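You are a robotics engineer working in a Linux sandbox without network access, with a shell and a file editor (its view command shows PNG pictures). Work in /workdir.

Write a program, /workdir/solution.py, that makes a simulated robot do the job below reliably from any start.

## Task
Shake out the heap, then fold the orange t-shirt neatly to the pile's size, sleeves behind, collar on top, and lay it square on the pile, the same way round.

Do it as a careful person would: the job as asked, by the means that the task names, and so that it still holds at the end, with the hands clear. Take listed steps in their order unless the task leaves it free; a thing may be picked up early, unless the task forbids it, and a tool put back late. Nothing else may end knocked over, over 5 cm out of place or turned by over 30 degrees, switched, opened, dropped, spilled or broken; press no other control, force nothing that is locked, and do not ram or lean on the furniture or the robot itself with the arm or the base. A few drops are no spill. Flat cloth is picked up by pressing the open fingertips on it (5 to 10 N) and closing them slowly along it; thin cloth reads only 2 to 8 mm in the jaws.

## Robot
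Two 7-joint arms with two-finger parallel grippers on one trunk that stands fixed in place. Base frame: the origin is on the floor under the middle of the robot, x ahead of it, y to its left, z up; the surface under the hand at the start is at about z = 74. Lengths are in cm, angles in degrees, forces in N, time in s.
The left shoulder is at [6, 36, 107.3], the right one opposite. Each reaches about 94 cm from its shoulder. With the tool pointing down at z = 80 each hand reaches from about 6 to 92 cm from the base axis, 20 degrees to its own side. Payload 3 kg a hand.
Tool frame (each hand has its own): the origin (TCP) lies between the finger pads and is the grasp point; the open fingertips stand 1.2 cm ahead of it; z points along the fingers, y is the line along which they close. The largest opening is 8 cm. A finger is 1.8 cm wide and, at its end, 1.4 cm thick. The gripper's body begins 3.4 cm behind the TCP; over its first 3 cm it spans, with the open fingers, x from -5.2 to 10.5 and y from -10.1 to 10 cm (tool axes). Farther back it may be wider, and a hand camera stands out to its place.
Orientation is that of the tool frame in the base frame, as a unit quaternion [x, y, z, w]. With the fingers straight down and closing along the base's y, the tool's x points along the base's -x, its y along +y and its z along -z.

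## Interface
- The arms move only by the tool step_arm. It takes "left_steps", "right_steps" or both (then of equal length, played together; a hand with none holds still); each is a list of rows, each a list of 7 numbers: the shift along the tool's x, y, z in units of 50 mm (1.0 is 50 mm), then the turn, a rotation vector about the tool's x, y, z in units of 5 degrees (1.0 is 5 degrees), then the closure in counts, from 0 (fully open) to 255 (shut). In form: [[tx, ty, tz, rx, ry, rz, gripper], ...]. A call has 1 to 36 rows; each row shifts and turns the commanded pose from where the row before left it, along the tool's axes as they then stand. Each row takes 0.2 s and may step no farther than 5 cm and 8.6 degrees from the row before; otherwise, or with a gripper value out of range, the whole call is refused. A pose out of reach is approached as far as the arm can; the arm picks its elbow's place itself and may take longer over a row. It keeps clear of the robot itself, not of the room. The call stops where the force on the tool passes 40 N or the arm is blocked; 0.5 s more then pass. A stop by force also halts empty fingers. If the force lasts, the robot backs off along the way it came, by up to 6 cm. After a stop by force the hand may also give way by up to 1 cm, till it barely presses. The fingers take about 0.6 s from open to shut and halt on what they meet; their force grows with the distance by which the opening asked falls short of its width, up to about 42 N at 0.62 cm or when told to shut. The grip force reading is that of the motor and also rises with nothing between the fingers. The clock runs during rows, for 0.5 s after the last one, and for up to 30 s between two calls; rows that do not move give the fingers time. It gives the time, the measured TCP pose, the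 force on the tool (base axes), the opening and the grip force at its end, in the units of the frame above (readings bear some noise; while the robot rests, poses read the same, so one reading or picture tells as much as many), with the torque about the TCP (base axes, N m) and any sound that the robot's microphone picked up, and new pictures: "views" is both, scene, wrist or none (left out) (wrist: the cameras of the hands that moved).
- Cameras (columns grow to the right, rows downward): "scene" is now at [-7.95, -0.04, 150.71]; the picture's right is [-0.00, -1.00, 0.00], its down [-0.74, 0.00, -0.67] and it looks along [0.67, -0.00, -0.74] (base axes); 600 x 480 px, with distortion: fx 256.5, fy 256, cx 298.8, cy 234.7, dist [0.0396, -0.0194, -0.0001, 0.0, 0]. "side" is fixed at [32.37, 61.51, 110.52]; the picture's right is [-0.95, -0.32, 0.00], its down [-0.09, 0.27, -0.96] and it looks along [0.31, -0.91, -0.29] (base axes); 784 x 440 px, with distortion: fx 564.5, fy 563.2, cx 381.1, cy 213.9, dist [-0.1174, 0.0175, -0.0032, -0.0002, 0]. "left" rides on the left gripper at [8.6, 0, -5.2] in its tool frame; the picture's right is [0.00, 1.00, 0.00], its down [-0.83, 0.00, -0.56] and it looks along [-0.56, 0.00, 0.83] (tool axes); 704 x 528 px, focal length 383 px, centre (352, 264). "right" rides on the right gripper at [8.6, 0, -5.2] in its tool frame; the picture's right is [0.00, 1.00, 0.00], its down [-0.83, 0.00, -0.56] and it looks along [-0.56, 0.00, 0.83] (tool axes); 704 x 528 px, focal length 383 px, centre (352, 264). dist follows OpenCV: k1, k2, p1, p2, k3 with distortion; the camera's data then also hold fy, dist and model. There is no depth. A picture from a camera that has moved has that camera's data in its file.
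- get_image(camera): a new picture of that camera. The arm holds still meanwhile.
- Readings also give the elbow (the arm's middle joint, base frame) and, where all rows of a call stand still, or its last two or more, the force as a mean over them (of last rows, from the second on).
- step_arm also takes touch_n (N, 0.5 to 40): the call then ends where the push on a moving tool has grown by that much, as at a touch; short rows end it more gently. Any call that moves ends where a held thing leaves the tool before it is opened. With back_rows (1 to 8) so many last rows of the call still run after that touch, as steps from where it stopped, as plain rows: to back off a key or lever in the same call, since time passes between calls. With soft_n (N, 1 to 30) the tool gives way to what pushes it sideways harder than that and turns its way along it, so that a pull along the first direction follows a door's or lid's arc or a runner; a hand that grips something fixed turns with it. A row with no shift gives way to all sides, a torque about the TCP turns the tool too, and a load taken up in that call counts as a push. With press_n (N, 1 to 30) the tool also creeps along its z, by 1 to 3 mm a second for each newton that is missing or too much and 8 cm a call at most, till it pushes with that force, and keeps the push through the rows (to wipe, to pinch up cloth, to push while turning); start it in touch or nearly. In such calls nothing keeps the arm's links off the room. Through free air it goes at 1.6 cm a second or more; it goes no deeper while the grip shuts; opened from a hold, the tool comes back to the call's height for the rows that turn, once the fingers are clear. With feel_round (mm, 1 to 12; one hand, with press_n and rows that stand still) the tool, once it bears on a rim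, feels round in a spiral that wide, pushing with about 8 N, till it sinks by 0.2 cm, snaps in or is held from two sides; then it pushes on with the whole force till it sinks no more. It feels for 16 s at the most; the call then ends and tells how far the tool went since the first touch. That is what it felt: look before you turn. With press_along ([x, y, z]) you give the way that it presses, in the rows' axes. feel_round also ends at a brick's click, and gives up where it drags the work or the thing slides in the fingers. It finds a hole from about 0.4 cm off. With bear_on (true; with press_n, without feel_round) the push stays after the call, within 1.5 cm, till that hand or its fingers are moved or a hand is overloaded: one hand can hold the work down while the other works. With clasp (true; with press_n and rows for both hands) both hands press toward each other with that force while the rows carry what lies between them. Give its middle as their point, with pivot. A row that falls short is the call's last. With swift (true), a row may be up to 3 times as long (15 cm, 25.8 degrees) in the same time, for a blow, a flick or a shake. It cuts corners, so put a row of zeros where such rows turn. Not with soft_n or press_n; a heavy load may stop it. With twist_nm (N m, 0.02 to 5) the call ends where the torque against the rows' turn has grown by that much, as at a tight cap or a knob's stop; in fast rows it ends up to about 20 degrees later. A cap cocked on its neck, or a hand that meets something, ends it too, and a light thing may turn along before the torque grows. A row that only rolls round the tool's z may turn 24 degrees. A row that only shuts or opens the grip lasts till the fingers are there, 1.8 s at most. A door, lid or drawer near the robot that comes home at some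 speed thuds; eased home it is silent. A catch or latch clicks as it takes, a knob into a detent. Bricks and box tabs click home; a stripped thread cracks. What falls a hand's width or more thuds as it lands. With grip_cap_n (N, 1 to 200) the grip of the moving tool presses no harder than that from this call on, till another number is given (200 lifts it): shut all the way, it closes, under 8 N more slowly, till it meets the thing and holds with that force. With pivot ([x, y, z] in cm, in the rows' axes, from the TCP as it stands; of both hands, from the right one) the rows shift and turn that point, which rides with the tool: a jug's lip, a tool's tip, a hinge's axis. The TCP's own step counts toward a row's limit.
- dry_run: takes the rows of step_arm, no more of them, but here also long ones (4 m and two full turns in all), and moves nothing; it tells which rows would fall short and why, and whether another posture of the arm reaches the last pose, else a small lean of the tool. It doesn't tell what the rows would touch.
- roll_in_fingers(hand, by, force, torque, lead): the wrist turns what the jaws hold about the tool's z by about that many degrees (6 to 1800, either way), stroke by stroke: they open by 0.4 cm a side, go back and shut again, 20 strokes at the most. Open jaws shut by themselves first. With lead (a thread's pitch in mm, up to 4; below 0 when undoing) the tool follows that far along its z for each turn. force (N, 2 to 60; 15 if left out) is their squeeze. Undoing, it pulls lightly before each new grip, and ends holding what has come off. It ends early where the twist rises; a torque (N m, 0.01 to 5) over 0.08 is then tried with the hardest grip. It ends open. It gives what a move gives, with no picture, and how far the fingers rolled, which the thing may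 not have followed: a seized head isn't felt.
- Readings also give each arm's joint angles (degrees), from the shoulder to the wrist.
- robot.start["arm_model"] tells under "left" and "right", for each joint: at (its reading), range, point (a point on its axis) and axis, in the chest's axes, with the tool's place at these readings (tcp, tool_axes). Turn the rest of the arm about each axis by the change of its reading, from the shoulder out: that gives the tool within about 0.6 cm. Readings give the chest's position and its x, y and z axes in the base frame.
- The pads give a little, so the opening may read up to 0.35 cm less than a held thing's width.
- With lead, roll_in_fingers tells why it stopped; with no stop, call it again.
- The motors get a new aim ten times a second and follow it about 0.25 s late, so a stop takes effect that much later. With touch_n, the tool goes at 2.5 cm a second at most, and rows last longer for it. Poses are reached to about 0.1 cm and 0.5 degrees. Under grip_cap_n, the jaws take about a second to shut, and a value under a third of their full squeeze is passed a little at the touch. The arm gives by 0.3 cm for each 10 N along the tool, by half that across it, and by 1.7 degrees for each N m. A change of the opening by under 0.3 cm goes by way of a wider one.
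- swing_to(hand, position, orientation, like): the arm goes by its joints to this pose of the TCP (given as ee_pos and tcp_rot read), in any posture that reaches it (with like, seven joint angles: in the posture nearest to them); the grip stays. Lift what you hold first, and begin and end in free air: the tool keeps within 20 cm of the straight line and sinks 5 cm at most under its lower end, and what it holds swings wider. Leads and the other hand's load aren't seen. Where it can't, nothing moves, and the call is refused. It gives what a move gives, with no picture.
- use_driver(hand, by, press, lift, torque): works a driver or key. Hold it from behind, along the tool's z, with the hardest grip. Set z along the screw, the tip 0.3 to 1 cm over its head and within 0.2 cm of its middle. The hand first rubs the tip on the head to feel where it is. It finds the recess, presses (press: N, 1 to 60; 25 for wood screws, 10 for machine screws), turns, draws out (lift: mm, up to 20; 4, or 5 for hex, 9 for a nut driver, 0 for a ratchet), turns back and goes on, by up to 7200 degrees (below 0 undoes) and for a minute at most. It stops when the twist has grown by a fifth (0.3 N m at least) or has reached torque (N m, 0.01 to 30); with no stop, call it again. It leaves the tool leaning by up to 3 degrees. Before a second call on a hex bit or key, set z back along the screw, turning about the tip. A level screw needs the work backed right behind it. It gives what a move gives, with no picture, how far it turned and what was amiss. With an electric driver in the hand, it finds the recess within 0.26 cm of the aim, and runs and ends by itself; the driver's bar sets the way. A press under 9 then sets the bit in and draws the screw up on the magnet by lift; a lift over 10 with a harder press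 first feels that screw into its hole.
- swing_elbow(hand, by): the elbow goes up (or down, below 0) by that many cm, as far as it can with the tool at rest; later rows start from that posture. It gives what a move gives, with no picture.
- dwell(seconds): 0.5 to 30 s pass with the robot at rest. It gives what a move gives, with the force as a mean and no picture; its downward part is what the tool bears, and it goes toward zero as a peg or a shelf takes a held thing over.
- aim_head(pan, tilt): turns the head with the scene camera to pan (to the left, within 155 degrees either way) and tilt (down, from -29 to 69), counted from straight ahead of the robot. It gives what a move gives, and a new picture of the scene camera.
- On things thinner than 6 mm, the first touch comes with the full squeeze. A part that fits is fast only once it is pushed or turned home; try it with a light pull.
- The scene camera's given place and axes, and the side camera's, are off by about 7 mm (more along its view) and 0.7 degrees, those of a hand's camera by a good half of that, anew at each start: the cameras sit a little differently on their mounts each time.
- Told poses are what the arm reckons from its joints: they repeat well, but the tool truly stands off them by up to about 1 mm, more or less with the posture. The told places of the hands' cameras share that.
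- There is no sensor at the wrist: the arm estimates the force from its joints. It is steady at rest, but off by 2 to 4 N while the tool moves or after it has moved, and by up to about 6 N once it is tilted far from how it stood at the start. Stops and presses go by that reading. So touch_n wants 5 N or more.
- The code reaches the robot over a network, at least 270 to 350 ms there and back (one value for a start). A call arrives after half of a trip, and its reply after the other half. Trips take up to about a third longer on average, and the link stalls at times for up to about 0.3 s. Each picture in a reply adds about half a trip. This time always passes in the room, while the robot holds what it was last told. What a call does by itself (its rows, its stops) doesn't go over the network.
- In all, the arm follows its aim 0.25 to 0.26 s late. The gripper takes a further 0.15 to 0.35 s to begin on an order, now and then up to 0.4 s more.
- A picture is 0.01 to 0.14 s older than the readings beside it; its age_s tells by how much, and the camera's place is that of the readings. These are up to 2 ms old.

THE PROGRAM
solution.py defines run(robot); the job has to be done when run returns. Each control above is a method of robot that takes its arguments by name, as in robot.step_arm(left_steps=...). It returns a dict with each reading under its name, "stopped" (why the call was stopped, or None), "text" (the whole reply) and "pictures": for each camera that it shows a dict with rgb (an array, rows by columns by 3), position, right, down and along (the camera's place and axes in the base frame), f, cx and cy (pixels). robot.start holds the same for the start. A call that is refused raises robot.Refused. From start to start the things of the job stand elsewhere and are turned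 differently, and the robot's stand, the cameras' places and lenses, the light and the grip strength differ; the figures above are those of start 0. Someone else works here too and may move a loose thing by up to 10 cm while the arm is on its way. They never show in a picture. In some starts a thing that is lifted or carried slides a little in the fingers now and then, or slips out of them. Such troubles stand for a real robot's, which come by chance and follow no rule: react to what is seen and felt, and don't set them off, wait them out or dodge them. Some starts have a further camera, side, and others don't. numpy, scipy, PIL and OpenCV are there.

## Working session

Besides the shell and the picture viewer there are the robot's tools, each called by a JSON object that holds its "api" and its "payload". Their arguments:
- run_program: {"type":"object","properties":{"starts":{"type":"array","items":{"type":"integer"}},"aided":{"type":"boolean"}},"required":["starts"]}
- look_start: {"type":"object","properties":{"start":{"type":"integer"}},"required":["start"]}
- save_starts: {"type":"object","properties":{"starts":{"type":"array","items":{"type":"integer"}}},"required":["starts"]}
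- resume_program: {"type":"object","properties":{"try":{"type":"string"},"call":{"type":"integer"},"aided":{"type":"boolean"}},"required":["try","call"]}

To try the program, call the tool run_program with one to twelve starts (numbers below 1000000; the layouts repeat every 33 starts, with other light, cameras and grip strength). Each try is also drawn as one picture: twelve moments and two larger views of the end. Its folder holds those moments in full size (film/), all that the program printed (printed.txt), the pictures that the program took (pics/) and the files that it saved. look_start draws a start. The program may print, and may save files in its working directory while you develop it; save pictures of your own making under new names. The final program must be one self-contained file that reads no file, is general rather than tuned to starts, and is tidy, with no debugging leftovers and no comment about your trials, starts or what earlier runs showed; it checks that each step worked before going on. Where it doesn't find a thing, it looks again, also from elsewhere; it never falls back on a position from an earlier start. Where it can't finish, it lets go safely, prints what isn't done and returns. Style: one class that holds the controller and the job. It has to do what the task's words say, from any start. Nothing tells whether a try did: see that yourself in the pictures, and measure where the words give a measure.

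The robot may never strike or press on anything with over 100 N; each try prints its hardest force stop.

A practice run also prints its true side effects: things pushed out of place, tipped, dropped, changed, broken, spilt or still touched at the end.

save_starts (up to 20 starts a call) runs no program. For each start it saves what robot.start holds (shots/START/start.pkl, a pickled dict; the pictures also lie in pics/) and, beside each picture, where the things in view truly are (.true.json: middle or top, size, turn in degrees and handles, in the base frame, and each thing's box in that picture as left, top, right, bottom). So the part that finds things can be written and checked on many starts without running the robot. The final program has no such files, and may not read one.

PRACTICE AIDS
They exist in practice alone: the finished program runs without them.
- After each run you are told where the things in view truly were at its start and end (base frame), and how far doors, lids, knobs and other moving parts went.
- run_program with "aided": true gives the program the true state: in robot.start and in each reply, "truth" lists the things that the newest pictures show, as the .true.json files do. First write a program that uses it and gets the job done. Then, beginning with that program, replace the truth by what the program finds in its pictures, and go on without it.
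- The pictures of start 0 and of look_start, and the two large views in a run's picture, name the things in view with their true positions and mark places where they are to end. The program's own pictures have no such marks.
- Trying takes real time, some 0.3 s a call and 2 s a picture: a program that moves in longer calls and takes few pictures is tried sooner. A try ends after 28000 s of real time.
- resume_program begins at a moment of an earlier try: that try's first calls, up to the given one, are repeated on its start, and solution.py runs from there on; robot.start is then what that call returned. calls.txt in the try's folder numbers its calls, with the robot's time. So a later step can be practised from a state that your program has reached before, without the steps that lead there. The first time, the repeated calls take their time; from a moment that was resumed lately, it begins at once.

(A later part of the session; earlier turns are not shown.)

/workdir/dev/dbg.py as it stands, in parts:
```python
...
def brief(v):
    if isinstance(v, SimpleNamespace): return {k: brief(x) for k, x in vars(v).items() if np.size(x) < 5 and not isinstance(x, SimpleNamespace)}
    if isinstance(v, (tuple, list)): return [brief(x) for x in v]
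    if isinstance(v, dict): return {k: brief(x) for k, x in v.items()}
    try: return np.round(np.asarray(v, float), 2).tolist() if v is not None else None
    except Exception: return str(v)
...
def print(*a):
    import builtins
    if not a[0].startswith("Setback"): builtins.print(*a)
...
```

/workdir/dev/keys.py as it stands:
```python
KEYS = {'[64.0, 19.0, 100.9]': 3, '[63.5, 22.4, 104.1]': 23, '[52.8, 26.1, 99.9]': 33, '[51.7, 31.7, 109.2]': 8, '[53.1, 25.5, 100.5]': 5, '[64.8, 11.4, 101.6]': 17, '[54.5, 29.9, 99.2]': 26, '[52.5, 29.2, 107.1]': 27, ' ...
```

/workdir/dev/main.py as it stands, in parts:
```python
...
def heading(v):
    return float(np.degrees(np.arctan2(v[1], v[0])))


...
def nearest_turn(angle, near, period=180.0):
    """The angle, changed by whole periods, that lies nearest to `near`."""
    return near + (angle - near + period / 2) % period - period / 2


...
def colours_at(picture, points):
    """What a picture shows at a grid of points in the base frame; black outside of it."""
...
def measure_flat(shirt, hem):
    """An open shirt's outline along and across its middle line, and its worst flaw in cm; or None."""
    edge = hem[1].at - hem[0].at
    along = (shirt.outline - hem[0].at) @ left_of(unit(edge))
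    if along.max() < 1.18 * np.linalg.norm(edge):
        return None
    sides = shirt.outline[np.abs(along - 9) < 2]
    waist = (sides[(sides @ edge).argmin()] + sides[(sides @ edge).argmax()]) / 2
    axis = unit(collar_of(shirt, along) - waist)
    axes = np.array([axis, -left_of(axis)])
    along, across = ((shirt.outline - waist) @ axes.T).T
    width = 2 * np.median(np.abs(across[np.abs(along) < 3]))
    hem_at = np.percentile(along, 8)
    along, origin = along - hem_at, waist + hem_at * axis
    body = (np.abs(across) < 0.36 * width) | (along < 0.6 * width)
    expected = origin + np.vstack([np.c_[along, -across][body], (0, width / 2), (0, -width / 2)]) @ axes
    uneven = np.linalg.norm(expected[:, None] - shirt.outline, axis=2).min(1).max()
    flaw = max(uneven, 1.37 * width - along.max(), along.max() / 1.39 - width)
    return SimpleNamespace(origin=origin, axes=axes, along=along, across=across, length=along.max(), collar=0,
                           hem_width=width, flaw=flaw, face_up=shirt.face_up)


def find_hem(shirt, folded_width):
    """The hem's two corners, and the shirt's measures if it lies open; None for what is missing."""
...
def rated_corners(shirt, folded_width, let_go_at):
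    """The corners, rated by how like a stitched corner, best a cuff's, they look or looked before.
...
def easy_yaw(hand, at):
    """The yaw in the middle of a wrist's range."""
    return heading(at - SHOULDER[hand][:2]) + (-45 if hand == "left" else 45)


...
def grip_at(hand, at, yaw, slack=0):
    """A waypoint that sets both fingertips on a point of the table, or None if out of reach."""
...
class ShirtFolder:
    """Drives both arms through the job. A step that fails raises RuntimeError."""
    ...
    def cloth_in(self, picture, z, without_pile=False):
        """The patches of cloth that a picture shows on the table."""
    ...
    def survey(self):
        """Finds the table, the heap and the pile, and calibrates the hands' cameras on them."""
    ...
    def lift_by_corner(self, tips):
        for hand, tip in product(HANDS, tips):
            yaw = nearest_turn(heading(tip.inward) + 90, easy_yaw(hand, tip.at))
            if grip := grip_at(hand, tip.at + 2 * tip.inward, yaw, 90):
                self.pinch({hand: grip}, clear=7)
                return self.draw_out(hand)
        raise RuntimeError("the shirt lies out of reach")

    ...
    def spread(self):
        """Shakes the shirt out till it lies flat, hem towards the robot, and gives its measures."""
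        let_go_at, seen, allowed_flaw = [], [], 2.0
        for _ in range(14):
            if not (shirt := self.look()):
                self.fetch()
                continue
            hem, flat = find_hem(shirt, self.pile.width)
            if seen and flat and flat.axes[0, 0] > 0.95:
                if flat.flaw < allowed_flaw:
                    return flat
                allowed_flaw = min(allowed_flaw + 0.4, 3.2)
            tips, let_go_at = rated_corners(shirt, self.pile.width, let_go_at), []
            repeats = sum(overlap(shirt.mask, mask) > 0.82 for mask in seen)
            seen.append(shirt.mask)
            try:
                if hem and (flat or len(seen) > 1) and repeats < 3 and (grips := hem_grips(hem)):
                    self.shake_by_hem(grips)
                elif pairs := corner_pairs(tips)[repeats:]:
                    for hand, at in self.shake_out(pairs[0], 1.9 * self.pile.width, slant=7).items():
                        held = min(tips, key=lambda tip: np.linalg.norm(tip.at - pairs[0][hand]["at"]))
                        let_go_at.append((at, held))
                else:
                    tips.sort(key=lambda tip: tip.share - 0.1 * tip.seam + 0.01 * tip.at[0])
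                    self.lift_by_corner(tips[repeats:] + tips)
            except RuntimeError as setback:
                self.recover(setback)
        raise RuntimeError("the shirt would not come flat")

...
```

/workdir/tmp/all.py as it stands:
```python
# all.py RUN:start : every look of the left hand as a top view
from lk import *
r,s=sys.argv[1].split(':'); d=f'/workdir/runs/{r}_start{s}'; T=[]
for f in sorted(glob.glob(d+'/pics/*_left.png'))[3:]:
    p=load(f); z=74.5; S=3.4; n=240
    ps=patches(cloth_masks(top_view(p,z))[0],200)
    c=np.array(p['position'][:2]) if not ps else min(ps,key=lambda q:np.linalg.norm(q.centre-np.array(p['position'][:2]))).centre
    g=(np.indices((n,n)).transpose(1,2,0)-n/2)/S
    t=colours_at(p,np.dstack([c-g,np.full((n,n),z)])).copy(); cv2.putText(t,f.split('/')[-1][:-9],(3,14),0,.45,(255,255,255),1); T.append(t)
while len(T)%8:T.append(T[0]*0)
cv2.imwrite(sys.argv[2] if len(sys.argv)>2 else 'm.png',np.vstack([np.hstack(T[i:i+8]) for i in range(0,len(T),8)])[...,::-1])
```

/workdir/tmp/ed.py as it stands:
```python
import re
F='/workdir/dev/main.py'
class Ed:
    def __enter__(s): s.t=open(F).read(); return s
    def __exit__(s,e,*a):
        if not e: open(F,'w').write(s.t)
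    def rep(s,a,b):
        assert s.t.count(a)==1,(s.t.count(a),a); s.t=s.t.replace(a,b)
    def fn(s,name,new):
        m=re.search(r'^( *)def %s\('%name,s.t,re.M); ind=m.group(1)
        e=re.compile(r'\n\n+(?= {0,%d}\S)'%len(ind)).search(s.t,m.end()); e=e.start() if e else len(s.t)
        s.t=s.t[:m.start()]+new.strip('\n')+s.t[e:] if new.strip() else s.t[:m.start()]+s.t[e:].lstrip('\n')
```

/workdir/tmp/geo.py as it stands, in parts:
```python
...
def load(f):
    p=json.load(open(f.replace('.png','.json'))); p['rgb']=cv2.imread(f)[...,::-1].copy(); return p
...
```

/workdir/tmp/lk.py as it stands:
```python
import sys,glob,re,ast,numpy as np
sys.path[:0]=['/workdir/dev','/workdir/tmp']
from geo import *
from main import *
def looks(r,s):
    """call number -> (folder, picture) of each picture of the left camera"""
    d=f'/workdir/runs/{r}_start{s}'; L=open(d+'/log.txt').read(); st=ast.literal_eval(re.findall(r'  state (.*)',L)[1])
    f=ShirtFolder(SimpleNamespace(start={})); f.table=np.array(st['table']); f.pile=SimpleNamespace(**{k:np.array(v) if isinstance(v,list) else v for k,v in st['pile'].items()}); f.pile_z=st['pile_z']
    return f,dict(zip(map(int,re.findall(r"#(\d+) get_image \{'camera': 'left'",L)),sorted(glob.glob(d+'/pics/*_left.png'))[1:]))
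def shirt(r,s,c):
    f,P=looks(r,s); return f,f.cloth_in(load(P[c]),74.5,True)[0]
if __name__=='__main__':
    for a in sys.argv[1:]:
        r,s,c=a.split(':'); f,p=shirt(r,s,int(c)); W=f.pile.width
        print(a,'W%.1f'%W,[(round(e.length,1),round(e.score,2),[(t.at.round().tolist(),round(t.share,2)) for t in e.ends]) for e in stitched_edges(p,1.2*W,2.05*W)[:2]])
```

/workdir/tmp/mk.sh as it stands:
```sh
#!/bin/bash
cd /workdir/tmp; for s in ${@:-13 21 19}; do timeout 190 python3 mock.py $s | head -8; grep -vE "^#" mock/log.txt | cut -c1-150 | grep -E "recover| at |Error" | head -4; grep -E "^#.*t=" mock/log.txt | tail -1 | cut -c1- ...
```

View /workdir/tmp/m.png

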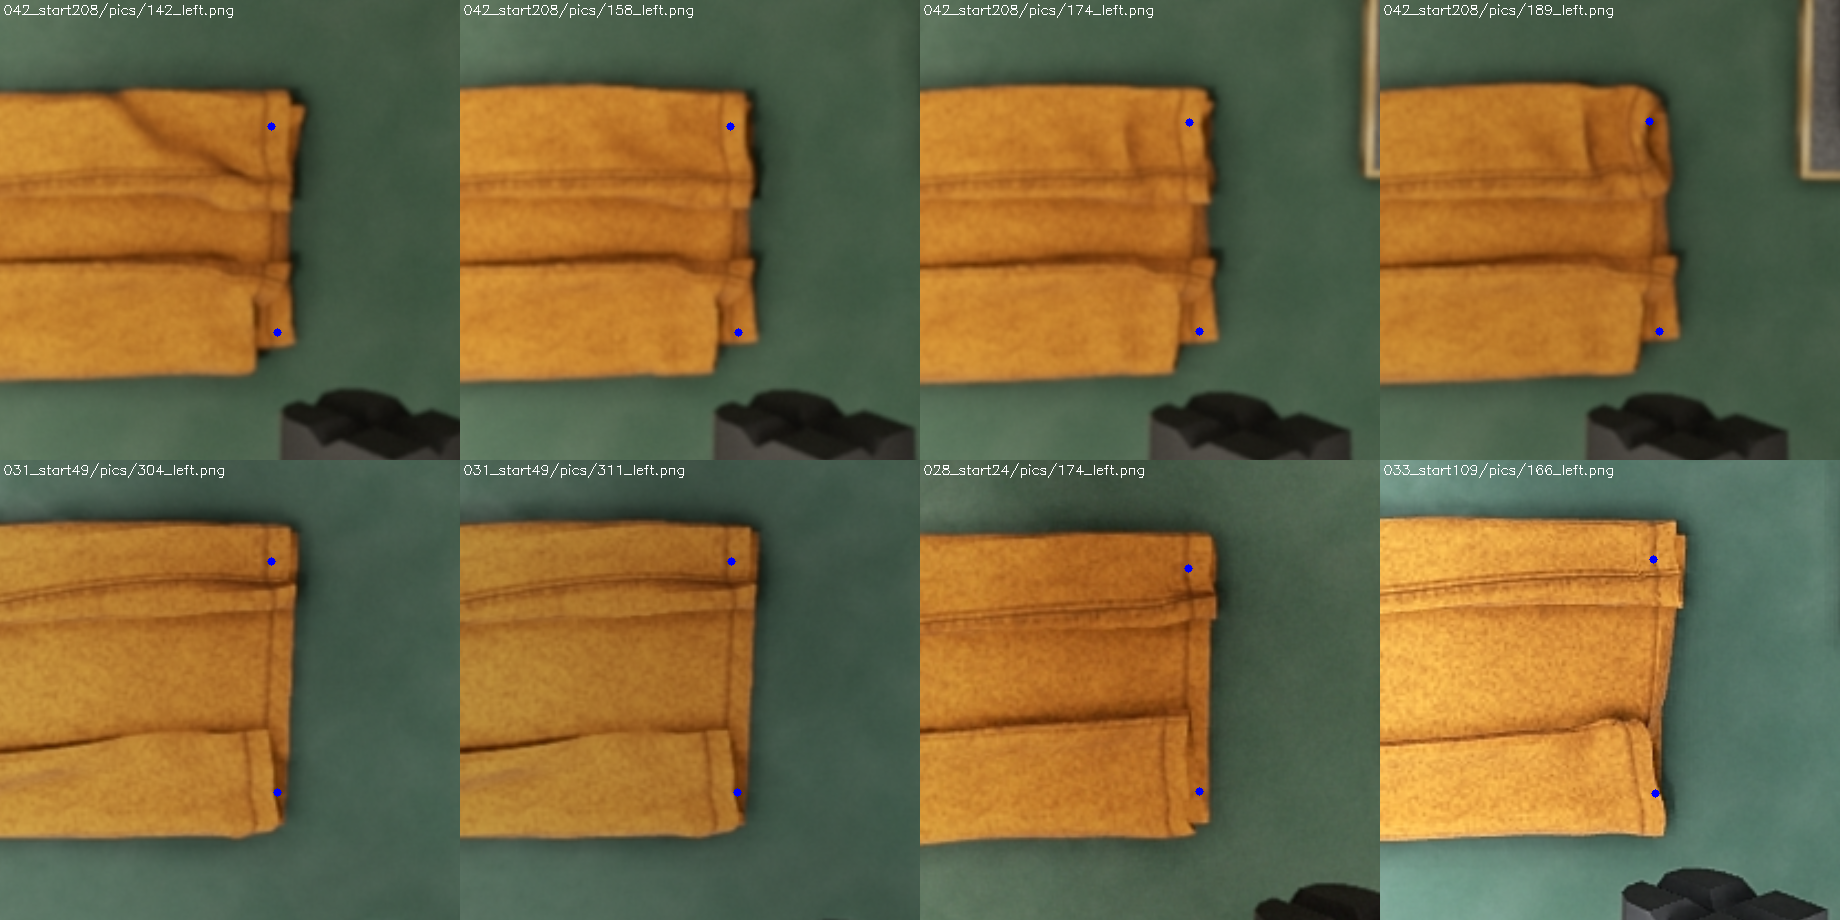

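```bash
cd /workdir/tmp; cat > e50.py <<'E'
from ed import Ed
with Ed() as e:
    e.rep('''    """An open shirt's outline along and across its middle line, and its worst flaw in cm; or None."""
''','''    """An open shirt's outline along and across its middle line, and its worst flaw in cm; or None.

    A twisted shirt has its side seams, and with them the sleeves, on top and underneath.
    """
''')
    e.rep('''along.max() / 1.39 - width)
''','''along.max() / 1.39 - width)
    twisted = flaw > 2 and np.abs(across[along > 0.6 * width]).max(initial=0) < width / 2 + 1
''')
    e.rep('hem_width=width, flaw=flaw, face_up','hem_width=width, flaw=flaw, twisted=twisted, face_up')
    e.rep('''            if seen and flat and flat.axes[0, 0] > 0.95:
''','''            laid_out = len(seen) > 0 and flat and flat.axes[0, 0] > 0.95
            if laid_out and not flat.twisted:
''')
    e.rep('''                if hem and (flat or len(seen) > 1) and repeats < 3 and''','''                if laid_out and flat.twisted and repeats < 3:
                    self.lift_by_corner(sorted(tips, key=lambda tip: tip.share - 0.01 * tip.at[0]))
                elif hem and len(seen) > 1 and repeats < 3 and''')
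E
python3 e50.py; cd ..; diff dev/main_v37.py dev/main.py; cat dev/mk.sh; cat dev/x9.py; cd tmp; cat > t44.py <<'E'
from lk import *
T=[]
for k in ['031_start49/pics/188','031_start49/pics/161','031_start47/pics/195','041_start29/pics/504']+['042_start207/pics/%d'%i for i in (246,515,541,370,489,273,462,326)]:
    p=load('../runs/'+k+'_left.png'); f=ShirtFolder(SimpleNamespace(start={})); f.table=np.array([[25,-80],[105,80.]])
    s=f.cloth_in(p,74.5)[0]; hem,flat=find_hem(s,18.7); tips=sorted(rated_corners(s,18.7,[]),key=lambda tip: tip.share - 0.01 * tip.at[0])
    n=400;S=6;c=s.centre; g=(np.indices((n,n)).transpose(1,2,0)-n/2)/S
    t=colours_at(p,np.dstack([c-g,np.full((n,n),74.5)])).copy(); done=False
    for tip in tips:
        yaw = nearest_turn(heading(tip.inward) + 90, easy_yaw('left', tip.at)); gr=grip_at('left', tip.at + 2 * tip.inward, yaw, 90)
        u=((c-tip.at-2*tip.inward)*S+n/2)[::-1].astype(int); cv2.circle(t,tuple(u.tolist()),7 if gr and not done else 3,(0,0,255) if gr else (255,0,0),-1)
        if gr and not done: print(k,flat.twisted,gr); done=True
    T.append(t)
cv2.imwrite('m.png',np.vstack([np.hstack(T[i:i+4]) for i in range(0,len(T),4)])[...,::-1])
E
python3 t44.py
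```

```text
211c211,214
<     """An open shirt's outline along and across its middle line, and its worst flaw in cm; or None."""
---
>     """An open shirt's outline along and across its middle line, and its worst flaw in cm; or None.
> 
>     A twisted shirt has its side seams, and with them the sleeves, on top and underneath.
>     """
227a231
>     twisted = flaw > 2 and np.abs(across[along > 0.6 * width]).max(initial=0) < width / 2 + 1
229c233
<                            hem_width=width, flaw=flaw, face_up=shirt.face_up)
---
>                            hem_width=width, flaw=flaw, twisted=twisted, face_up=shirt.face_up)
724c728,729
<             if seen and flat and flat.axes[0, 0] > 0.95:
---
>             laid_out = len(seen) > 0 and flat and flat.axes[0, 0] > 0.95
>             if laid_out and not flat.twisted:
732c737,739
<                 if hem and (flat or len(seen) > 1) and repeats < 3 and (grips := hem_grips(hem)):
---
>                 if laid_out and flat.twisted and repeats < 3:
>                     self.lift_by_corner(sorted(tips, key=lambda tip: tip.share - 0.01 * tip.at[0]))
>                 elif hem and len(seen) > 1 and repeats < 3 and (grips := hem_grips(hem)):
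#!/bin/bash
# mk.sh [experiment file]: builds the debug solution.py and runs it on the mock
cd /workdir
python3 - > dev/keys.py <<'P'
import pickle,glob,numpy as np
print("KEYS =",{str(np.round(pickle.load(open(f,'rb'))['left_ee_pos'],1).tolist()):int(f.split('/')[1]) for f in glob.glob('shots/*/start.pkl')})
P
cat dev/main.py dev/dbg.py dev/keys.py $1 > solution.py
_unt = untidiness
def untidiness(s, p):
    u = _unt(s, p); log("  = untidy %.2f" % u); return u
ERR = [(1.8, 0, 0), (0, 0, 7), (-1.8, 0, 0), (0, 0, -7), (1.4, 1, 5), (0, 1.8, 0), (1.4, -1, -5), (0, -1.8, 0)]
def experiment(robot, no):
    global LIMIT; LIMIT = 1450
    job = ShirtFolder(robot)
    find, lay, square, n = job.find_pile, job.lay_on_pile, job.square_up, [0]
    def lay_on_pile(p):
        find(); true = job.pile; a, b, r = e = ERR[(no + 3 * n[0]) % 8] if n[0] < 2 else (0, 0, 0); n[0] += 1; log("MISPLACE", e)
        job.pile = SimpleNamespace(**{**vars(true), "centre": true.centre + a * true.axis + b * left_of(true.axis), "axis": direction(heading(true.axis) + r)})
        job.find_pile = lambda: None
        try: lay(p)
        finally: job.pile, job.find_pile = true, find
    def square_up(tolerance):
        try: square(tolerance); log("ACCEPTED")
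        except RuntimeError: log("REJECTED")
        if n[0] == 1: raise RuntimeError("forced redo")
    job.lay_on_pile, job.square_up = lay_on_pile, square_up
    job.run()
031_start49/pics/188 True {'at': array([78.12139356,  8.27163542]), 'yaw': -93.86947176733923, 'lean': array([0., 0.])}
031_start49/pics/161 True {'at': array([76.63722868,  9.04281195]), 'yaw': -94.64394369221692, 'lean': array([0.64770714, 7.97373661])}
031_start47/pics/195 True {'at': array([75.23612148, 14.23403669]), 'yaw': -110.47102559254657, 'lean': array([2.7978693 , 7.49479335])}
041_start29/pics/504 True {'at': array([73.99248669, 29.37209043]), 'yaw': -43.74190834945369, 'lean': array([-5.77969292,  5.53128826])}
042_start207/pics/246 True {'at': array([73.25760039, 26.98991471]), 'yaw': -43.01770478620318, 'lean': array([-5.8491434 ,  5.45779457])}
042_start207/pics/515 True {'at': array([74.79252665, 17.62095817]), 'yaw': -87.32539142459044, 'lean': array([-0.37331019,  7.99128522])}
042_start207/pics/541 True {'at': array([75.09559112, 16.64717767]), 'yaw': -84.72488668790905, 'lean': array([-0.73550465,  7.96611781])}
042_start207/pics/370 True {'at': array([73.12437959, 27.94790149]), 'yaw': -33.411056999317665, 'lean': array([-6.67793292,  4.40513472])}
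042_start207/pics/489 True {'at': array([76.77484684, 16.30463578]), 'yaw': -90.764507002699, 'lean': array([0.10674215, 7.99928785])}
042_start207/pics/273 True {'at': array([70.40484834, 29.72183062]), 'yaw': -39.21976127701711, 'lean': array([-6.19781165,  5.05837234])}
042_start207/pics/462 True {'at': array([73.71217075, 21.89790071]), 'yaw': -94.3275840503668, 'lean': array([0.60367036, 7.97719137])}
042_start207/pics/326 True {'at': array([73.54952198, 29.71146253]), 'yaw': -34.9143637922065, 'lean': array([-6.56006733,  4.57881171])}
```

View /workdir/tmp/m.png

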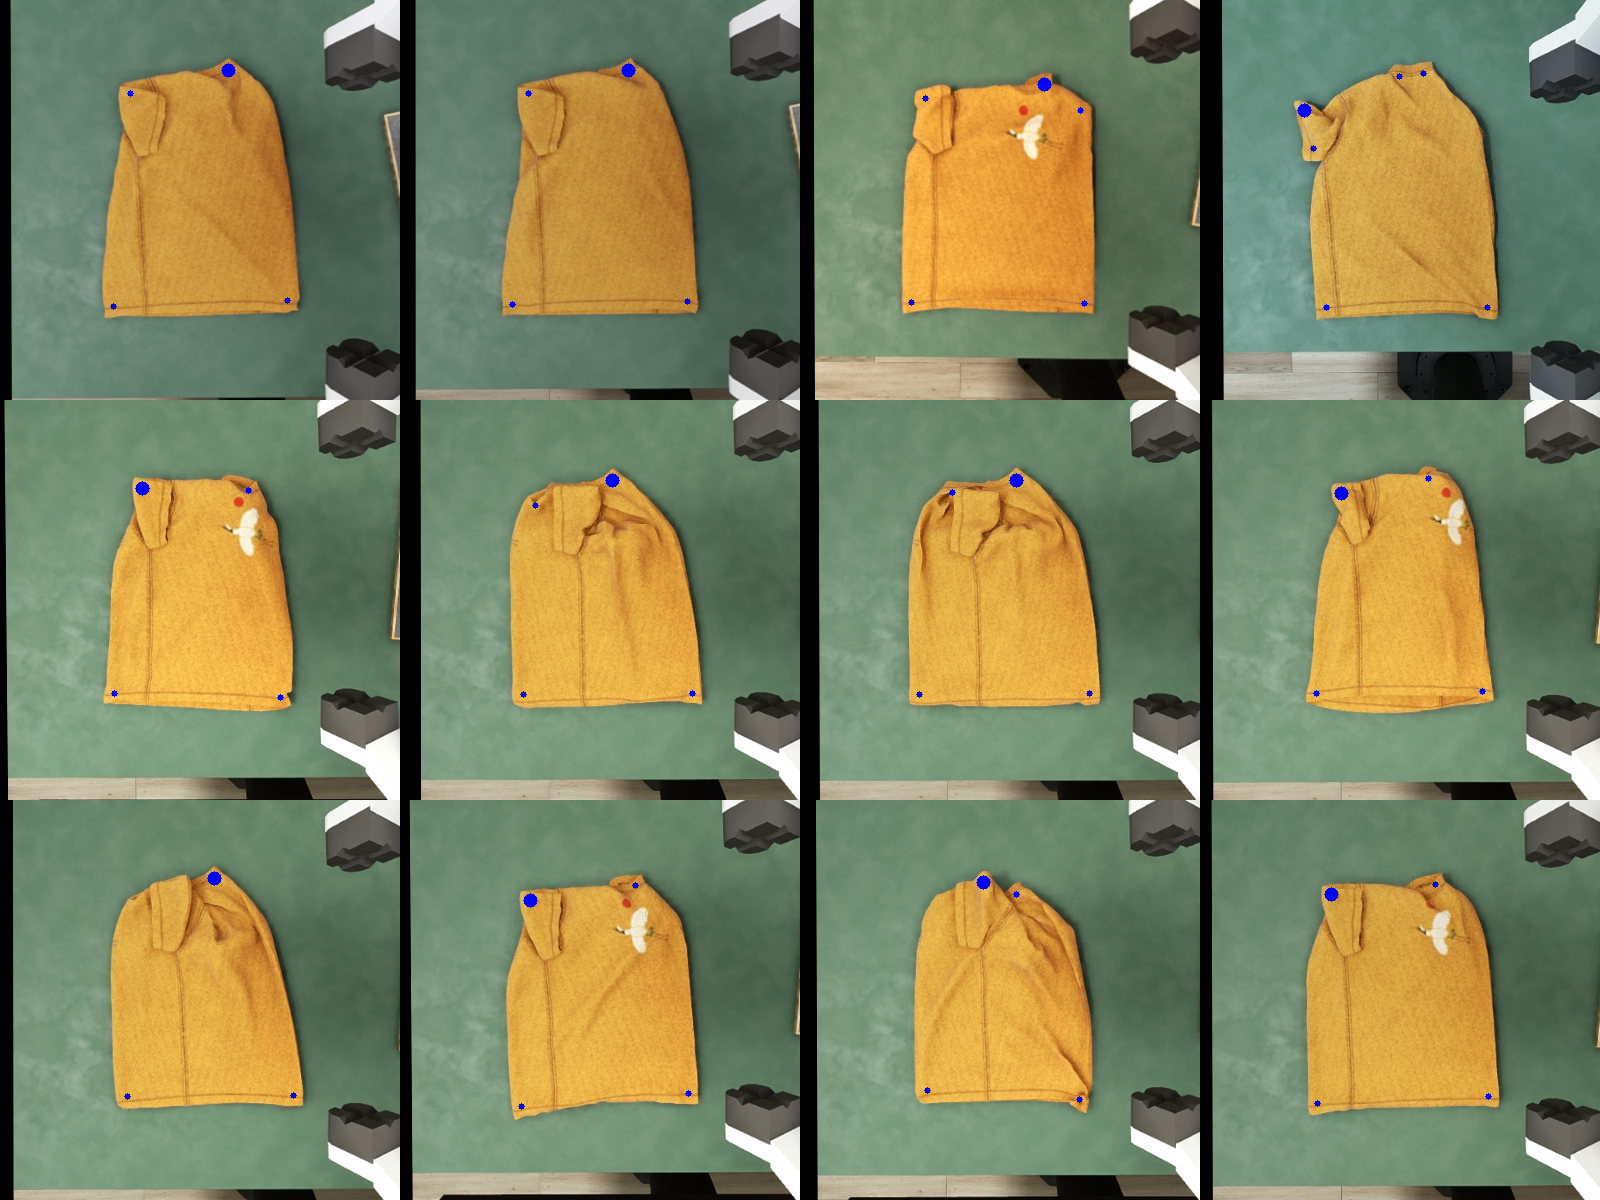

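```bash
cd /workdir/tmp; cat > e51.py <<'E'
from ed import Ed
with Ed() as e:
    e.rep('''            laid_out = len(seen) > 0 and flat and flat.axes[0, 0] > 0.95
            if laid_out and not flat.twisted:
''','''            laid_out = flat and flat.axes[0, 0] > 0.95
            if seen and laid_out and not flat.twisted:
''')
E
python3 e51.py; cd ..; cat dev/dbg.py; cat tmp/mk.sh
```

```text
# ---------------------------------------------------------------- development wrapper
import re, time, traceback, inspect, pickle
T0 = time.time(); LIMIT = 2000
def log(*a):
    with open("log.txt", "a") as f: f.write(" ".join(map(str, a)) + "\n")
def brief(v):
    if isinstance(v, SimpleNamespace): return {k: brief(x) for k, x in vars(v).items() if np.size(x) < 5 and not isinstance(x, SimpleNamespace)}
    if isinstance(v, (tuple, list)): return [brief(x) for x in v]
    if isinstance(v, dict): return {k: brief(x) for k, x in v.items()}
    try: return np.round(np.asarray(v, float), 2).tolist() if v is not None else None
    except Exception: return str(v)
class Spy:
    def __init__(s, robot): s.r = robot; s.start = robot.start; s.Refused = robot.Refused; s.n = 0
    def __getattr__(s, name):
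        def call(**kw):
            try: r = getattr(s.r, name)(**kw)
            except s.Refused as e: log("REFUSED", name, e); raise
            s.n += 1
            who = [f.function for f in inspect.stack(0)[1:7] if f.function not in ("move", "wrapped", "pre", "<genexpr>", "step_arm")][0]
            if "time" in r:
                log(f"#{s.n} [{time.time()-T0:.0f}s t={r['time']}] {who}", *[f"| {h[0]} {np.round(r[h+'_ee_pos'],1).tolist()} F{np.round(r[h+'_force']).astype(int).tolist()} g{r[h+'_finger_gap']}/{r[h+'_gripper_force']:.0f} e{np.round(r[h+'_elbow']).astype(int).tolist()}" for h in HANDS if h + "_steps" in kw or kw.get("hand") == h], "STOP " + str(r["stopped"])[11:80] if r["stopped"] else "")
                s.text = r["text"]
                for l in s.text.split("\n"):
                    if l and not re.match(r"time|left_|right_|\w+ joints allow|chest|head pan|stops so far|stopped in row", l): log("    NOTE", l[:200])
                if r["time"] > LIMIT + s.start["time"]: raise TimeoutError("sim limit")
            else: log(f"#{s.n} {name} {kw}")
            t = r.get("truth") if r.get("pictures") else None
            for x in (t.get("things") if isinstance(t, dict) else t) or []:
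                if "own_corners" in x: log("      truth", {k: v for k, v in x.items() if k in ("own_corners", "lies_open", "neck", "top_z")})
            return r
        return call
def traced(name):
    f = getattr(ShirtFolder, name)
    def wrapped(self, *a, **k):
        if name in ("pinch", "recover"): log("  >", name, brief(a), k)
        if name == "recover": log("    at", [f.name for f in traceback.extract_tb(a[0].__traceback__) if f.name not in ("wrapped", "pre")], "|", [l[:260] for l in self.robot.text.split("\n") if "short" in l])
        r = f(self, *a, **k)
        if name == "view_pile": log("  = top", brief(frame_of(r, heading(self.pile.axis))))
        if name in ("survey", "find_pile"): log("  state", brief({k: v for k, v in vars(self).items() if k in ("pile", "pile_z", "camera_error", "table", "near_x", "work_y")}))
        if name in ("look", "view_pile") and r is not None:
            c = (self.near_x + 20, self.work_y) if name == "look" else self.pile.centre
            im = r.image.copy(); cv2.polylines(im, [to_pixels(r.outline).round().astype(np.int32)], True, (0, 0, 255), 1)
            self._v = (f"v{self.robot.n:03d}{name[0]}.jpg", im, to_pixels(c).astype(int)); draw(self, [])
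        return r
    def pre(self, *a, **k):
        if name == "pinch" and hasattr(self, "_v") and a[0]: draw(self, [(g["at"], g["yaw"]) for g in a[0].values() if g])
        return wrapped(self, *a, **k)
    setattr(ShirtFolder, name, pre)
def draw(self, grips):
    f, im, c = self._v
    for at, yaw in grips:
        cv2.line(im, *[tuple(to_pixels(at + s * direction(yaw + 90)).round().astype(int).tolist()) for s in (-2, 2)], (255, 0, 255), 2)
    cv2.imwrite(f, cv2.getRectSubPix(im, (460, 420), (float(c[0]), float(c[1])))[..., ::-1], [1, 92])
for n in ("survey", "find_pile", "view_pile", "look", "pinch", "recover"): traced(n)
def gtrace(name):
    f = globals()[name]
    def g(*a):
        r = f(*a)
        if name == "find_hem": log("  = area %.0f" % a[0].area, "hem", bool(r[0]), brief(r[1]))
        else: log("  = strip", {k: brief(getattr(r, k)) for k in ("origin", "length", "collar", "hem_width")}, brief(r.frame))
        return r
    globals()[name] = g
for n in ("find_hem", "measure_strip"): gtrace(n)
def print(*a):
    import builtins
    if not a[0].startswith("Setback"): builtins.print(*a)
def start_no(robot):
    return KEYS.get(str(np.round(robot.start["left_ee_pos"], 1).tolist()), -1)
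def run(robot):
    try:
        log("start", start_no(robot)); experiment(Spy(robot), start_no(robot))
    except Exception as e:
        log(traceback.format_exc()); print("EXC", repr(e)[:150])
def experiment(robot, no): ShirtFolder(robot).run()
#!/bin/bash
cd /workdir/tmp; for s in ${@:-13 21 19}; do timeout 190 python3 mock.py $s | head -8; grep -vE "^#" mock/log.txt | cut -c1-150 | grep -E "recover| at |Error" | head -4; grep -E "^#.*t=" mock/log.txt | tail -1 | cut -c1-60; done
```

```bash
cd /workdir; cat > dev/x10.py <<'E'
def experiment(robot, no):
    global LIMIT; LIMIT = 600
    job = ShirtFolder(robot); job.survey(); print(brief(job.spread()))
E
bash dev/mk.sh dev/x10.py; python3 -c "import solution"
```

```text
(no output)
```

{"api": "resume_program", "payload": {"try": "042_start207", "call": 201}}

```text
start 207: the program ran to its end; ended at 958 s after 126 calls; force stops 0; side effects: none; picture: runs/043_start207/film.png
truly, at the start (base frame, cm): orange painting t-shirt middle [58.0, 10.5, 76.2], its own corners (two of the hem, then the upper outer ends) [[53.4, 7.4, 74.3], [58.3, 11.2, 74.2], [62.2, 4.9, 74.1], [51.9, 21.2, 74.2]], the middle of its top edge [62.0, 14.7, 74.2], 22% lying open; folded orange t-shirt middle [59.3, -26.7, 78.1], turned -94.0 degrees; folded orange t-shirt middle [60.3, -26.8, 76.0], turned -97.0 degrees; shirt pile board middle [59.9, -26.2, 74.5], turned -96.0 degrees
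truly, at the end (base frame, cm): orange painting t-shirt middle [60.6, 18.6, 74.5], its own corners (two of the hem, then the upper outer ends) [[38.3, 3.2, 74.2], [38.1, 32.9, 74.8], [71.1, 34.2, 74.1], [68.2, 2.6, 74.1]], the middle of its top edge [80.5, 18.8, 74.2], 91% lying open; folded orange t-shirt middle [59.3, -26.7, 78.1], turned -94.0 degrees; folded orange t-shirt middle [60.3, -26.8, 76.0], turned -97.0 degrees; shirt pile board middle [59.9, -26.2, 74.5], turned -96.0 degrees
EXC AttributeError("'dict' object has no attribute 'startswith'")
```

```bash
cd /workdir; cp dev/main.py solution.py; cd tmp; python3 all.py 043:207; grep -E "= area|recover|STOP.*block" ../runs/043_start207/log.txt | cut -c1-220
```

```text
  = area 1064 hem True {'origin': [36.2, 17.63], 'axes': [[1.0, 0.02], [0.02, -1.0]], 'length': 39.0, 'collar': 0.0, 'hem_width': 30.79, 'flaw': 3.18, 'twisted': 1.0, 'face_up': 1.0}
  = area 596 hem False None
  = area 1170 hem False None
  = area 937 hem False None
  = area 1023 hem True None
  = area 1248 hem True {'origin': [37.03, 18.1], 'axes': [[1.0, 0.08], [0.08, -1.0]], 'length': 43.44, 'collar': 0.0, 'hem_width': 31.29, 'flaw': 2.11, 'twisted': 0.0, 'face_up': 0.0}
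  = area 1361 hem True {'origin': [38.57, 18.37], 'axes': [[1.0, 0.01], [0.01, -1.0]], 'length': 43.17, 'collar': 0.0, 'hem_width': 31.57, 'flaw': 0.92, 'twisted': 0.0, 'face_up': 0.0}
```

View /workdir/tmp/m.png

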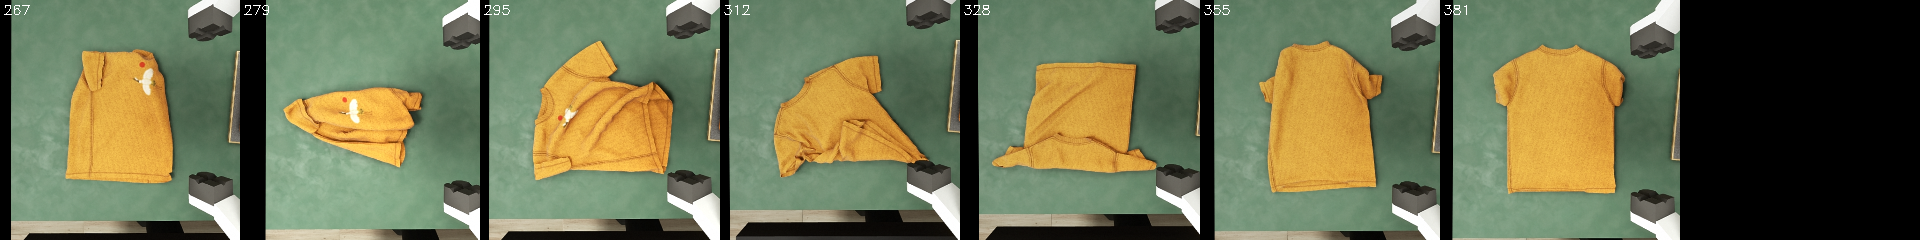

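```bash
cd /workdir; cp dev/main.py dev/main_v38.py; cmp dev/main.py solution.py && echo same; awk 'length>120' solution.py; grep -n "open(\|log(\"\|imwrite\|truth" solution.py
```

```text
same
```

{"api": "run_program", "payload": {"starts": [212,213,214,215,216,217,218,219,220,221,222,223]}}

```text
start 212: the program ran to its end; ended at 986 s after 325 calls; force stops 0; side effects: none; picture: runs/044_start212/film.png
truly, at the start (base frame, cm): orange painting t-shirt middle [63.4, 4.7, 76.2], its own corners (two of the hem, then the upper outer ends) [[58.6, 1.9, 74.3], [63.7, 5.3, 74.2], [67.3, -1.1, 74.1], [57.8, 15.7, 74.2]], the middle of its top edge [67.6, 8.7, 74.2], 22% lying open; folded orange t-shirt middle [62.7, -23.1, 78.1], turned -98.0 degrees; folded orange t-shirt middle [63.7, -23.4, 76.0], turned -101.0 degrees; shirt pile board middle [63.3, -22.7, 74.5], turned -99.0 degrees
truly, at the end (base frame, cm): orange painting t-shirt middle [61.6, -22.6, 80.5], its own corners (two of the hem, then the upper outer ends) [[70.9, -19.3, 79.4], [68.2, -28.2, 79.3], [67.7, -18.7, 81.2], [63.0, -26.9, 80.7]], the middle of its top edge [73.7, -25.1, 79.3], 28% lying open; folded orange t-shirt middle [62.7, -23.1, 78.1], turned -98.0 degrees; folded orange t-shirt middle [63.7, -23.4, 76.0], turned -101.0 degrees; shirt pile board middle [63.3, -22.7, 74.5], turned -99.0 degrees
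Setback: the shirt does not lie neat and square on the pile

start 213: the program ran to its end; ended at 497 s after 166 calls; force stops 0; side effects: none; picture: runs/044_start213/film.png
truly, at the start (base frame, cm): orange painting t-shirt middle [64.6, 0.3, 76.2], its own corners (two of the hem, then the upper outer ends) [[59.3, -1.5, 74.3], [65.0, 0.8, 74.2], [67.2, -6.2, 74.1], [61.4, 12.2, 74.2]], the middle of its top edge [69.5, 3.3, 74.2], 22% lying open; folded orange t-shirt middle [58.8, -28.0, 78.1], turned -121.0 degrees; folded orange t-shirt middle [59.6, -27.8, 76.0], turned -124.0 degrees; shirt pile board middle [59.5, -27.9, 74.5], turned -123.0 degrees
truly, at the end (base frame, cm): orange painting t-shirt middle [58.0, -27.0, 80.5], its own corners (two of the hem, then the upper outer ends) [[67.2, -29.3, 79.8], [64.3, -32.8, 79.5], [64.1, -24.9, 80.6], [56.3, -33.0, 80.3]], the middle of its top edge [68.7, -33.0, 79.3], 26% lying open; folded orange t-shirt middle [58.8, -28.0, 78.1], turned -121.0 degrees; folded orange t-shirt middle [59.6, -27.8, 76.0], turned -124.0 degrees; shirt pile board middle [59.5, -27.9, 74.5], turned -123.0 degrees

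start 214: the program ran to its end; ended at 499 s after 169 calls; force stops 0; side effects: none; picture: runs/044_start214/film.png
truly, at the start (base frame, cm): orange painting t-shirt middle [65.0, 0.0, 76.2], its own corners (two of the hem, then the upper outer ends) [[60.1, -2.5, 74.3], [65.4, 0.6, 74.2], [68.5, -6.0, 74.1], [60.1, 11.3, 74.2]], the middle of its top edge [69.4, 3.7, 74.2], 22% lying open; folded orange t-shirt middle [59.7, -31.9, 78.1], turned -77.0 degrees; folded orange t-shirt middle [60.8, -30.7, 76.0], turned -80.0 degrees; shirt pile board middle [60.1, -31.4, 74.5], turned -79.0 degrees
truly, at the end (base frame, cm): orange painting t-shirt middle [58.4, -31.9, 80.3], its own corners (two of the hem, then the upper outer ends) [[66.8, -26.0, 79.8], [68.6, -32.4, 79.4], [60.7, -24.9, 81.0], [61.2, -35.5, 80.0]], the middle of its top edge [70.0, -28.7, 79.3], 28% lying open; folded orange t-shirt middle [59.7, -31.9, 78.1], turned -77.0 degrees; folded orange t-shirt middle [60.8, -30.7, 76.0], turned -80.0 degrees; shirt pile board middle [60.2, -31.4, 74.5], turned -79.0 degrees

start 215: the program ran to its end; ended at 495 s after 165 calls; force stops 0; side effects: none; picture: runs/044_start215/film.png
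truly, at the start (base frame, cm): orange painting t-shirt middle [62.0, -9.4, 76.2], its own corners (two of the hem, then the upper outer ends) [[56.8, -11.3, 74.3], [62.4, -8.9, 74.2], [64.8, -15.8, 74.1], [58.5, 2.4, 74.1]], the middle of its top edge [66.8, -6.3, 74.2], 22% lying open; folded orange t-shirt middle [64.3, -39.5, 78.1], turned -119.0 degrees; folded orange t-shirt middle [65.2, -39.2, 76.0], turned -121.0 degrees; shirt pile board middle [65.0, -39.3, 74.5], turned -120.0 degrees
truly, at the end (base frame, cm): orange painting t-shirt middle [62.6, -38.2, 80.3], its own corners (two of the hem, then the upper outer ends) [[71.9, -39.4, 80.1], [69.6, -48.5, 79.3], [68.0, -33.8, 81.1], [62.4, -44.4, 80.1]], the middle of its top edge [73.0, -44.6, 79.3], 28% lying open; folded orange t-shirt middle [64.3, -39.5, 78.1], turned -119.0 degrees; folded orange t-shirt middle [65.2, -39.2, 76.0], turned -121.0 degrees; shirt pile board middle [65.0, -39.3, 74.5], turned -120.0 degrees

start 216: the program ran to its end; ended at 507 s after 166 calls; force stops 0; side effects: none; picture: runs/044_start216/film.png
truly, at the start (base frame, cm): orange painting t-shirt middle [61.9, -4.6, 76.2], its own corners (two of the hem, then the upper outer ends) [[57.4, -7.7, 74.3], [62.2, -3.9, 74.2], [66.2, -10.1, 74.1], [55.7, 6.0, 74.2]], the middle of its top edge [65.9, -0.3, 74.2], 22% lying open; folded orange t-shirt middle [56.4, -36.2, 78.1], turned -116.0 degrees; folded orange t-shirt middle [57.3, -35.8, 76.0], turned -119.0 degrees; shirt pile board middle [57.0, -36.0, 74.5], turned -118.0 degrees
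truly, at the end (base frame, cm): orange painting t-shirt middle [54.9, -35.5, 80.4], its own corners (two of the hem, then the upper outer ends) [[64.9, -36.1, 79.7], [60.7, -43.5, 79.5], [60.9, -31.7, 81.1], [55.0, -40.7, 80.7]], the middle of its top edge [66.1, -40.9, 79.3], 29% lying open; folded orange t-shirt middle [56.4, -36.2, 78.1], turned -116.0 degrees; folded orange t-shirt middle [57.3, -35.8, 76.0], turned -119.0 degrees; shirt pile board middle [57.0, -36.0, 74.5], turned -118.0 degrees

start 217: the program ran to its end; ended at 590 s after 198 calls; force stops 0; side effects: none; picture: runs/044_start217/film.png
truly, at the start (base frame, cm): orange painting t-shirt middle [66.4, -24.4, 76.2], its own corners (two of the hem, then the upper outer ends) [[61.3, -26.6, 74.3], [66.8, -23.8, 74.2], [69.5, -30.7, 74.1], [62.2, -12.8, 74.2]], the middle of its top edge [71.0, -21.0, 74.2], 22% lying open
truly, at the end (base frame, cm): orange painting t-shirt middle [60.9, -62.1, 80.3], its own corners (two of the hem, then the upper outer ends) [[69.4, -58.5, 79.8], [69.8, -63.9, 79.5], [64.6, -55.3, 81.2], [63.3, -65.8, 80.3]], the middle of its top edge [73.3, -60.5, 79.3], 28% lying open; folded orange t-shirt middle [62.6, -62.7, 78.1], turned -81.0 degrees; folded orange t-shirt middle [63.7, -61.6, 76.0], turned -84.0 degrees; shirt pile board middle [63.1, -62.2, 74.5], turned -82.0 degrees
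Setback: the pile's outline is not clear

start 218: the program ran to its end; ended at 526 s after 177 calls; force stops 0; side effects: none; picture: runs/044_start218/film.png
truly, at the start (base frame, cm): orange painting t-shirt middle [63.0, 4.9, 76.2], its own corners (two of the hem, then the upper outer ends) [[57.7, 3.2, 74.3], [63.5, 5.4, 74.2], [65.5, -1.7, 74.1], [60.2, 16.9, 74.2]], the middle of its top edge [68.0, 7.8, 74.2], 22% lying open; folded orange t-shirt middle [56.3, -33.4, 78.1], turned -76.0 degrees; folded orange t-shirt middle [57.3, -32.2, 76.0], turned -78.0 degrees; shirt pile board middle [56.7, -32.9, 74.5], turned -77.0 degrees
truly, at the end (base frame, cm): orange painting t-shirt middle [54.0, -33.7, 80.4], its own corners (two of the hem, then the upper outer ends) [[62.3, -26.3, 79.3], [61.5, -33.9, 79.5], [56.9, -25.9, 80.6], [55.2, -35.3, 79.9]], the middle of its top edge [65.2, -30.2, 79.3], 28% lying open; folded orange t-shirt middle [56.3, -33.4, 78.1], turned -76.0 degrees; folded orange t-shirt middle [57.3, -32.2, 76.0], turned -78.0 degrees; shirt pile board middle [56.7, -32.9, 74.5], turned -77.0 degrees

start 219: the program ran to its end; ended at 495 s after 165 calls; force stops 0; side effects: none; picture: runs/044_start219/film.png
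truly, at the start (base frame, cm): orange painting t-shirt middle [61.0, 9.7, 76.2], its own corners (two of the hem, then the upper outer ends) [[56.1, 7.0, 74.3], [61.3, 10.3, 74.2], [64.7, 3.8, 74.1], [55.6, 20.8, 74.1]], the middle of its top edge [65.2, 13.6, 74.2], 22% lying open; folded orange t-shirt middle [61.3, -17.8, 78.1], turned -111.0 degrees; folded orange t-shirt middle [62.2, -17.4, 76.0], turned -114.0 degrees; shirt pile board middle [61.9, -17.5, 74.5], turned -112.0 degrees
truly, at the end (base frame, cm): orange painting t-shirt middle [60.4, -16.8, 80.4], its own corners (two of the hem, then the upper outer ends) [[69.6, -18.5, 80.0], [68.6, -26.1, 79.3], [65.1, -12.7, 81.8], [60.0, -22.9, 80.1]], the middle of its top edge [71.2, -21.8, 79.3], 27% lying open; folded orange t-shirt middle [61.3, -17.8, 78.1], turned -111.0 degrees; folded orange t-shirt middle [62.2, -17.4, 76.0], turned -114.0 degrees; shirt pile board middle [61.9, -17.5, 74.5], turned -112.0 degrees

start 220: the program ran to its end; ended at 606 s after 203 calls; force stops 0; side effects: none; picture: runs/044_start220/film.png
truly, at the start (base frame, cm): orange painting t-shirt middle [62.2, 5.3, 76.2], its own corners (two of the hem, then the upper outer ends) [[57.1, 3.0, 74.3], [62.6, 5.9, 74.2], [65.4, -0.9, 74.1], [57.9, 16.8, 74.2]], the middle of its top edge [66.8, 8.8, 74.2], 22% lying open; folded orange t-shirt middle [58.7, -32.3, 78.1], turned -101.0 degrees; folded orange t-shirt middle [59.7, -32.6, 76.0], turned -103.0 degrees; shirt pile board middle [59.3, -32.0, 74.5], turned -102.0 degrees
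truly, at the end (base frame, cm): orange painting t-shirt middle [57.4, -31.4, 80.3], its own corners (two of the hem, then the upper outer ends) [[67.7, -28.4, 80.2], [67.4, -38.4, 80.0], [61.7, -25.7, 81.3], [58.2, -36.8, 80.0]], the middle of its top edge [69.0, -32.7, 79.3], 27% lying open; folded orange t-shirt middle [58.7, -32.3, 78.1], turned -101.0 degrees; folded orange t-shirt middle [59.7, -32.5, 76.0], turned -103.0 degrees; shirt pile board middle [59.3, -32.0, 74.5], turned -102.0 degrees

start 221: the program ran to its end; ended at 522 s after 167 calls; force stops 0; side effects: none; picture: runs/044_start221/film.png
truly, at the start (base frame, cm): orange painting t-shirt middle [65.9, 0.5, 76.2], its own corners (two of the hem, then the upper outer ends) [[61.0, -2.1, 74.3], [66.3, 1.1, 74.2], [69.5, -5.5, 74.1], [61.0, 11.8, 74.1]], the middle of its top edge [70.3, 4.2, 74.2], 22% lying open; folded orange t-shirt middle [56.1, -35.9, 78.1], turned -109.0 degrees; folded orange t-shirt middle [57.0, -35.6, 76.0], turned -111.0 degrees; shirt pile board middle [56.7, -35.6, 74.5], turned -110.0 degrees
truly, at the end (base frame, cm): orange painting t-shirt middle [55.0, -36.0, 80.3], its own corners (two of the hem, then the upper outer ends) [[65.3, -36.1, 80.2], [64.2, -42.9, 79.9], [58.7, -32.1, 80.6], [55.1, -40.6, 80.4]], the middle of its top edge [66.0, -40.1, 79.8], 28% lying open; folded orange t-shirt middle [56.1, -35.9, 78.1], turned -109.0 degrees; folded orange t-shirt middle [57.0, -35.6, 76.0], turned -111.0 degrees; shirt pile board middle [56.7, -35.6, 74.5], turned -110.0 degrees

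start 222: the program ran to its end; ended at 513 s after 167 calls; force stops 0; side effects: none; picture: runs/044_start222/film.png
truly, at the start (base frame, cm): orange painting t-shirt middle [52.9, 0.7, 76.2], its own corners (two of the hem, then the upper outer ends) [[47.6, -1.1, 74.3], [53.3, 1.2, 74.2], [55.4, -5.8, 74.1], [49.8, 12.6, 74.2]], the middle of its top edge [57.8, 3.7, 74.2], 22% lying open; folded orange t-shirt middle [56.1, -27.2, 78.1], turned -94.0 degrees; folded orange t-shirt middle [57.1, -27.3, 76.0], turned -97.0 degrees; shirt pile board middle [56.6, -26.8, 74.5], turned -95.0 degrees
truly, at the end (base frame, cm): orange painting t-shirt middle [53.9, -26.8, 80.5], its own corners (two of the hem, then the upper outer ends) [[63.4, -23.9, 79.6], [63.4, -29.8, 79.3], [57.5, -20.9, 81.7], [55.2, -32.0, 80.5]], the middle of its top edge [65.9, -27.3, 79.3], 27% lying open; folded orange t-shirt middle [56.1, -27.2, 78.1], turned -94.0 degrees; folded orange t-shirt middle [57.1, -27.3, 76.0], turned -97.0 degrees; shirt pile board middle [56.6, -26.8, 74.5], turned -95.0 degrees

start 223: the program ran to its end; ended at 531 s after 180 calls; force stops 0; side effects: none; picture: runs/044_start223/film.png
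truly, at the start (base frame, cm): orange painting t-shirt middle [68.8, 0.2, 76.2], its own corners (two of the hem, then the upper outer ends) [[64.1, -2.7, 74.3], [69.1, 0.9, 74.2], [72.8, -5.5, 74.1], [63.1, 11.1, 74.2]], the middle of its top edge [72.9, 4.3, 74.2], 22% lying open; folded orange t-shirt middle [61.4, -35.0, 78.1], turned -97.0 degrees; folded orange t-shirt middle [62.4, -35.4, 76.0], turned -100.0 degrees; shirt pile board middle [61.9, -34.6, 74.5], turned -99.0 degrees
truly, at the end (base frame, cm): orange painting t-shirt middle [59.5, -34.6, 80.5], its own corners (two of the hem, then the upper outer ends) [[69.1, -30.5, 79.6], [68.0, -40.8, 80.0], [63.4, -28.8, 81.1], [61.4, -39.1, 79.8]], the middle of its top edge [71.7, -35.4, 79.3], 27% lying open; folded orange t-shirt middle [61.4, -35.0, 78.1], turned -97.0 degrees; folded orange t-shirt middle [62.4, -35.4, 76.0], turned -100.0 degrees; shirt pile board middle [61.9, -34.6, 74.5], turned -99.0 degrees
```

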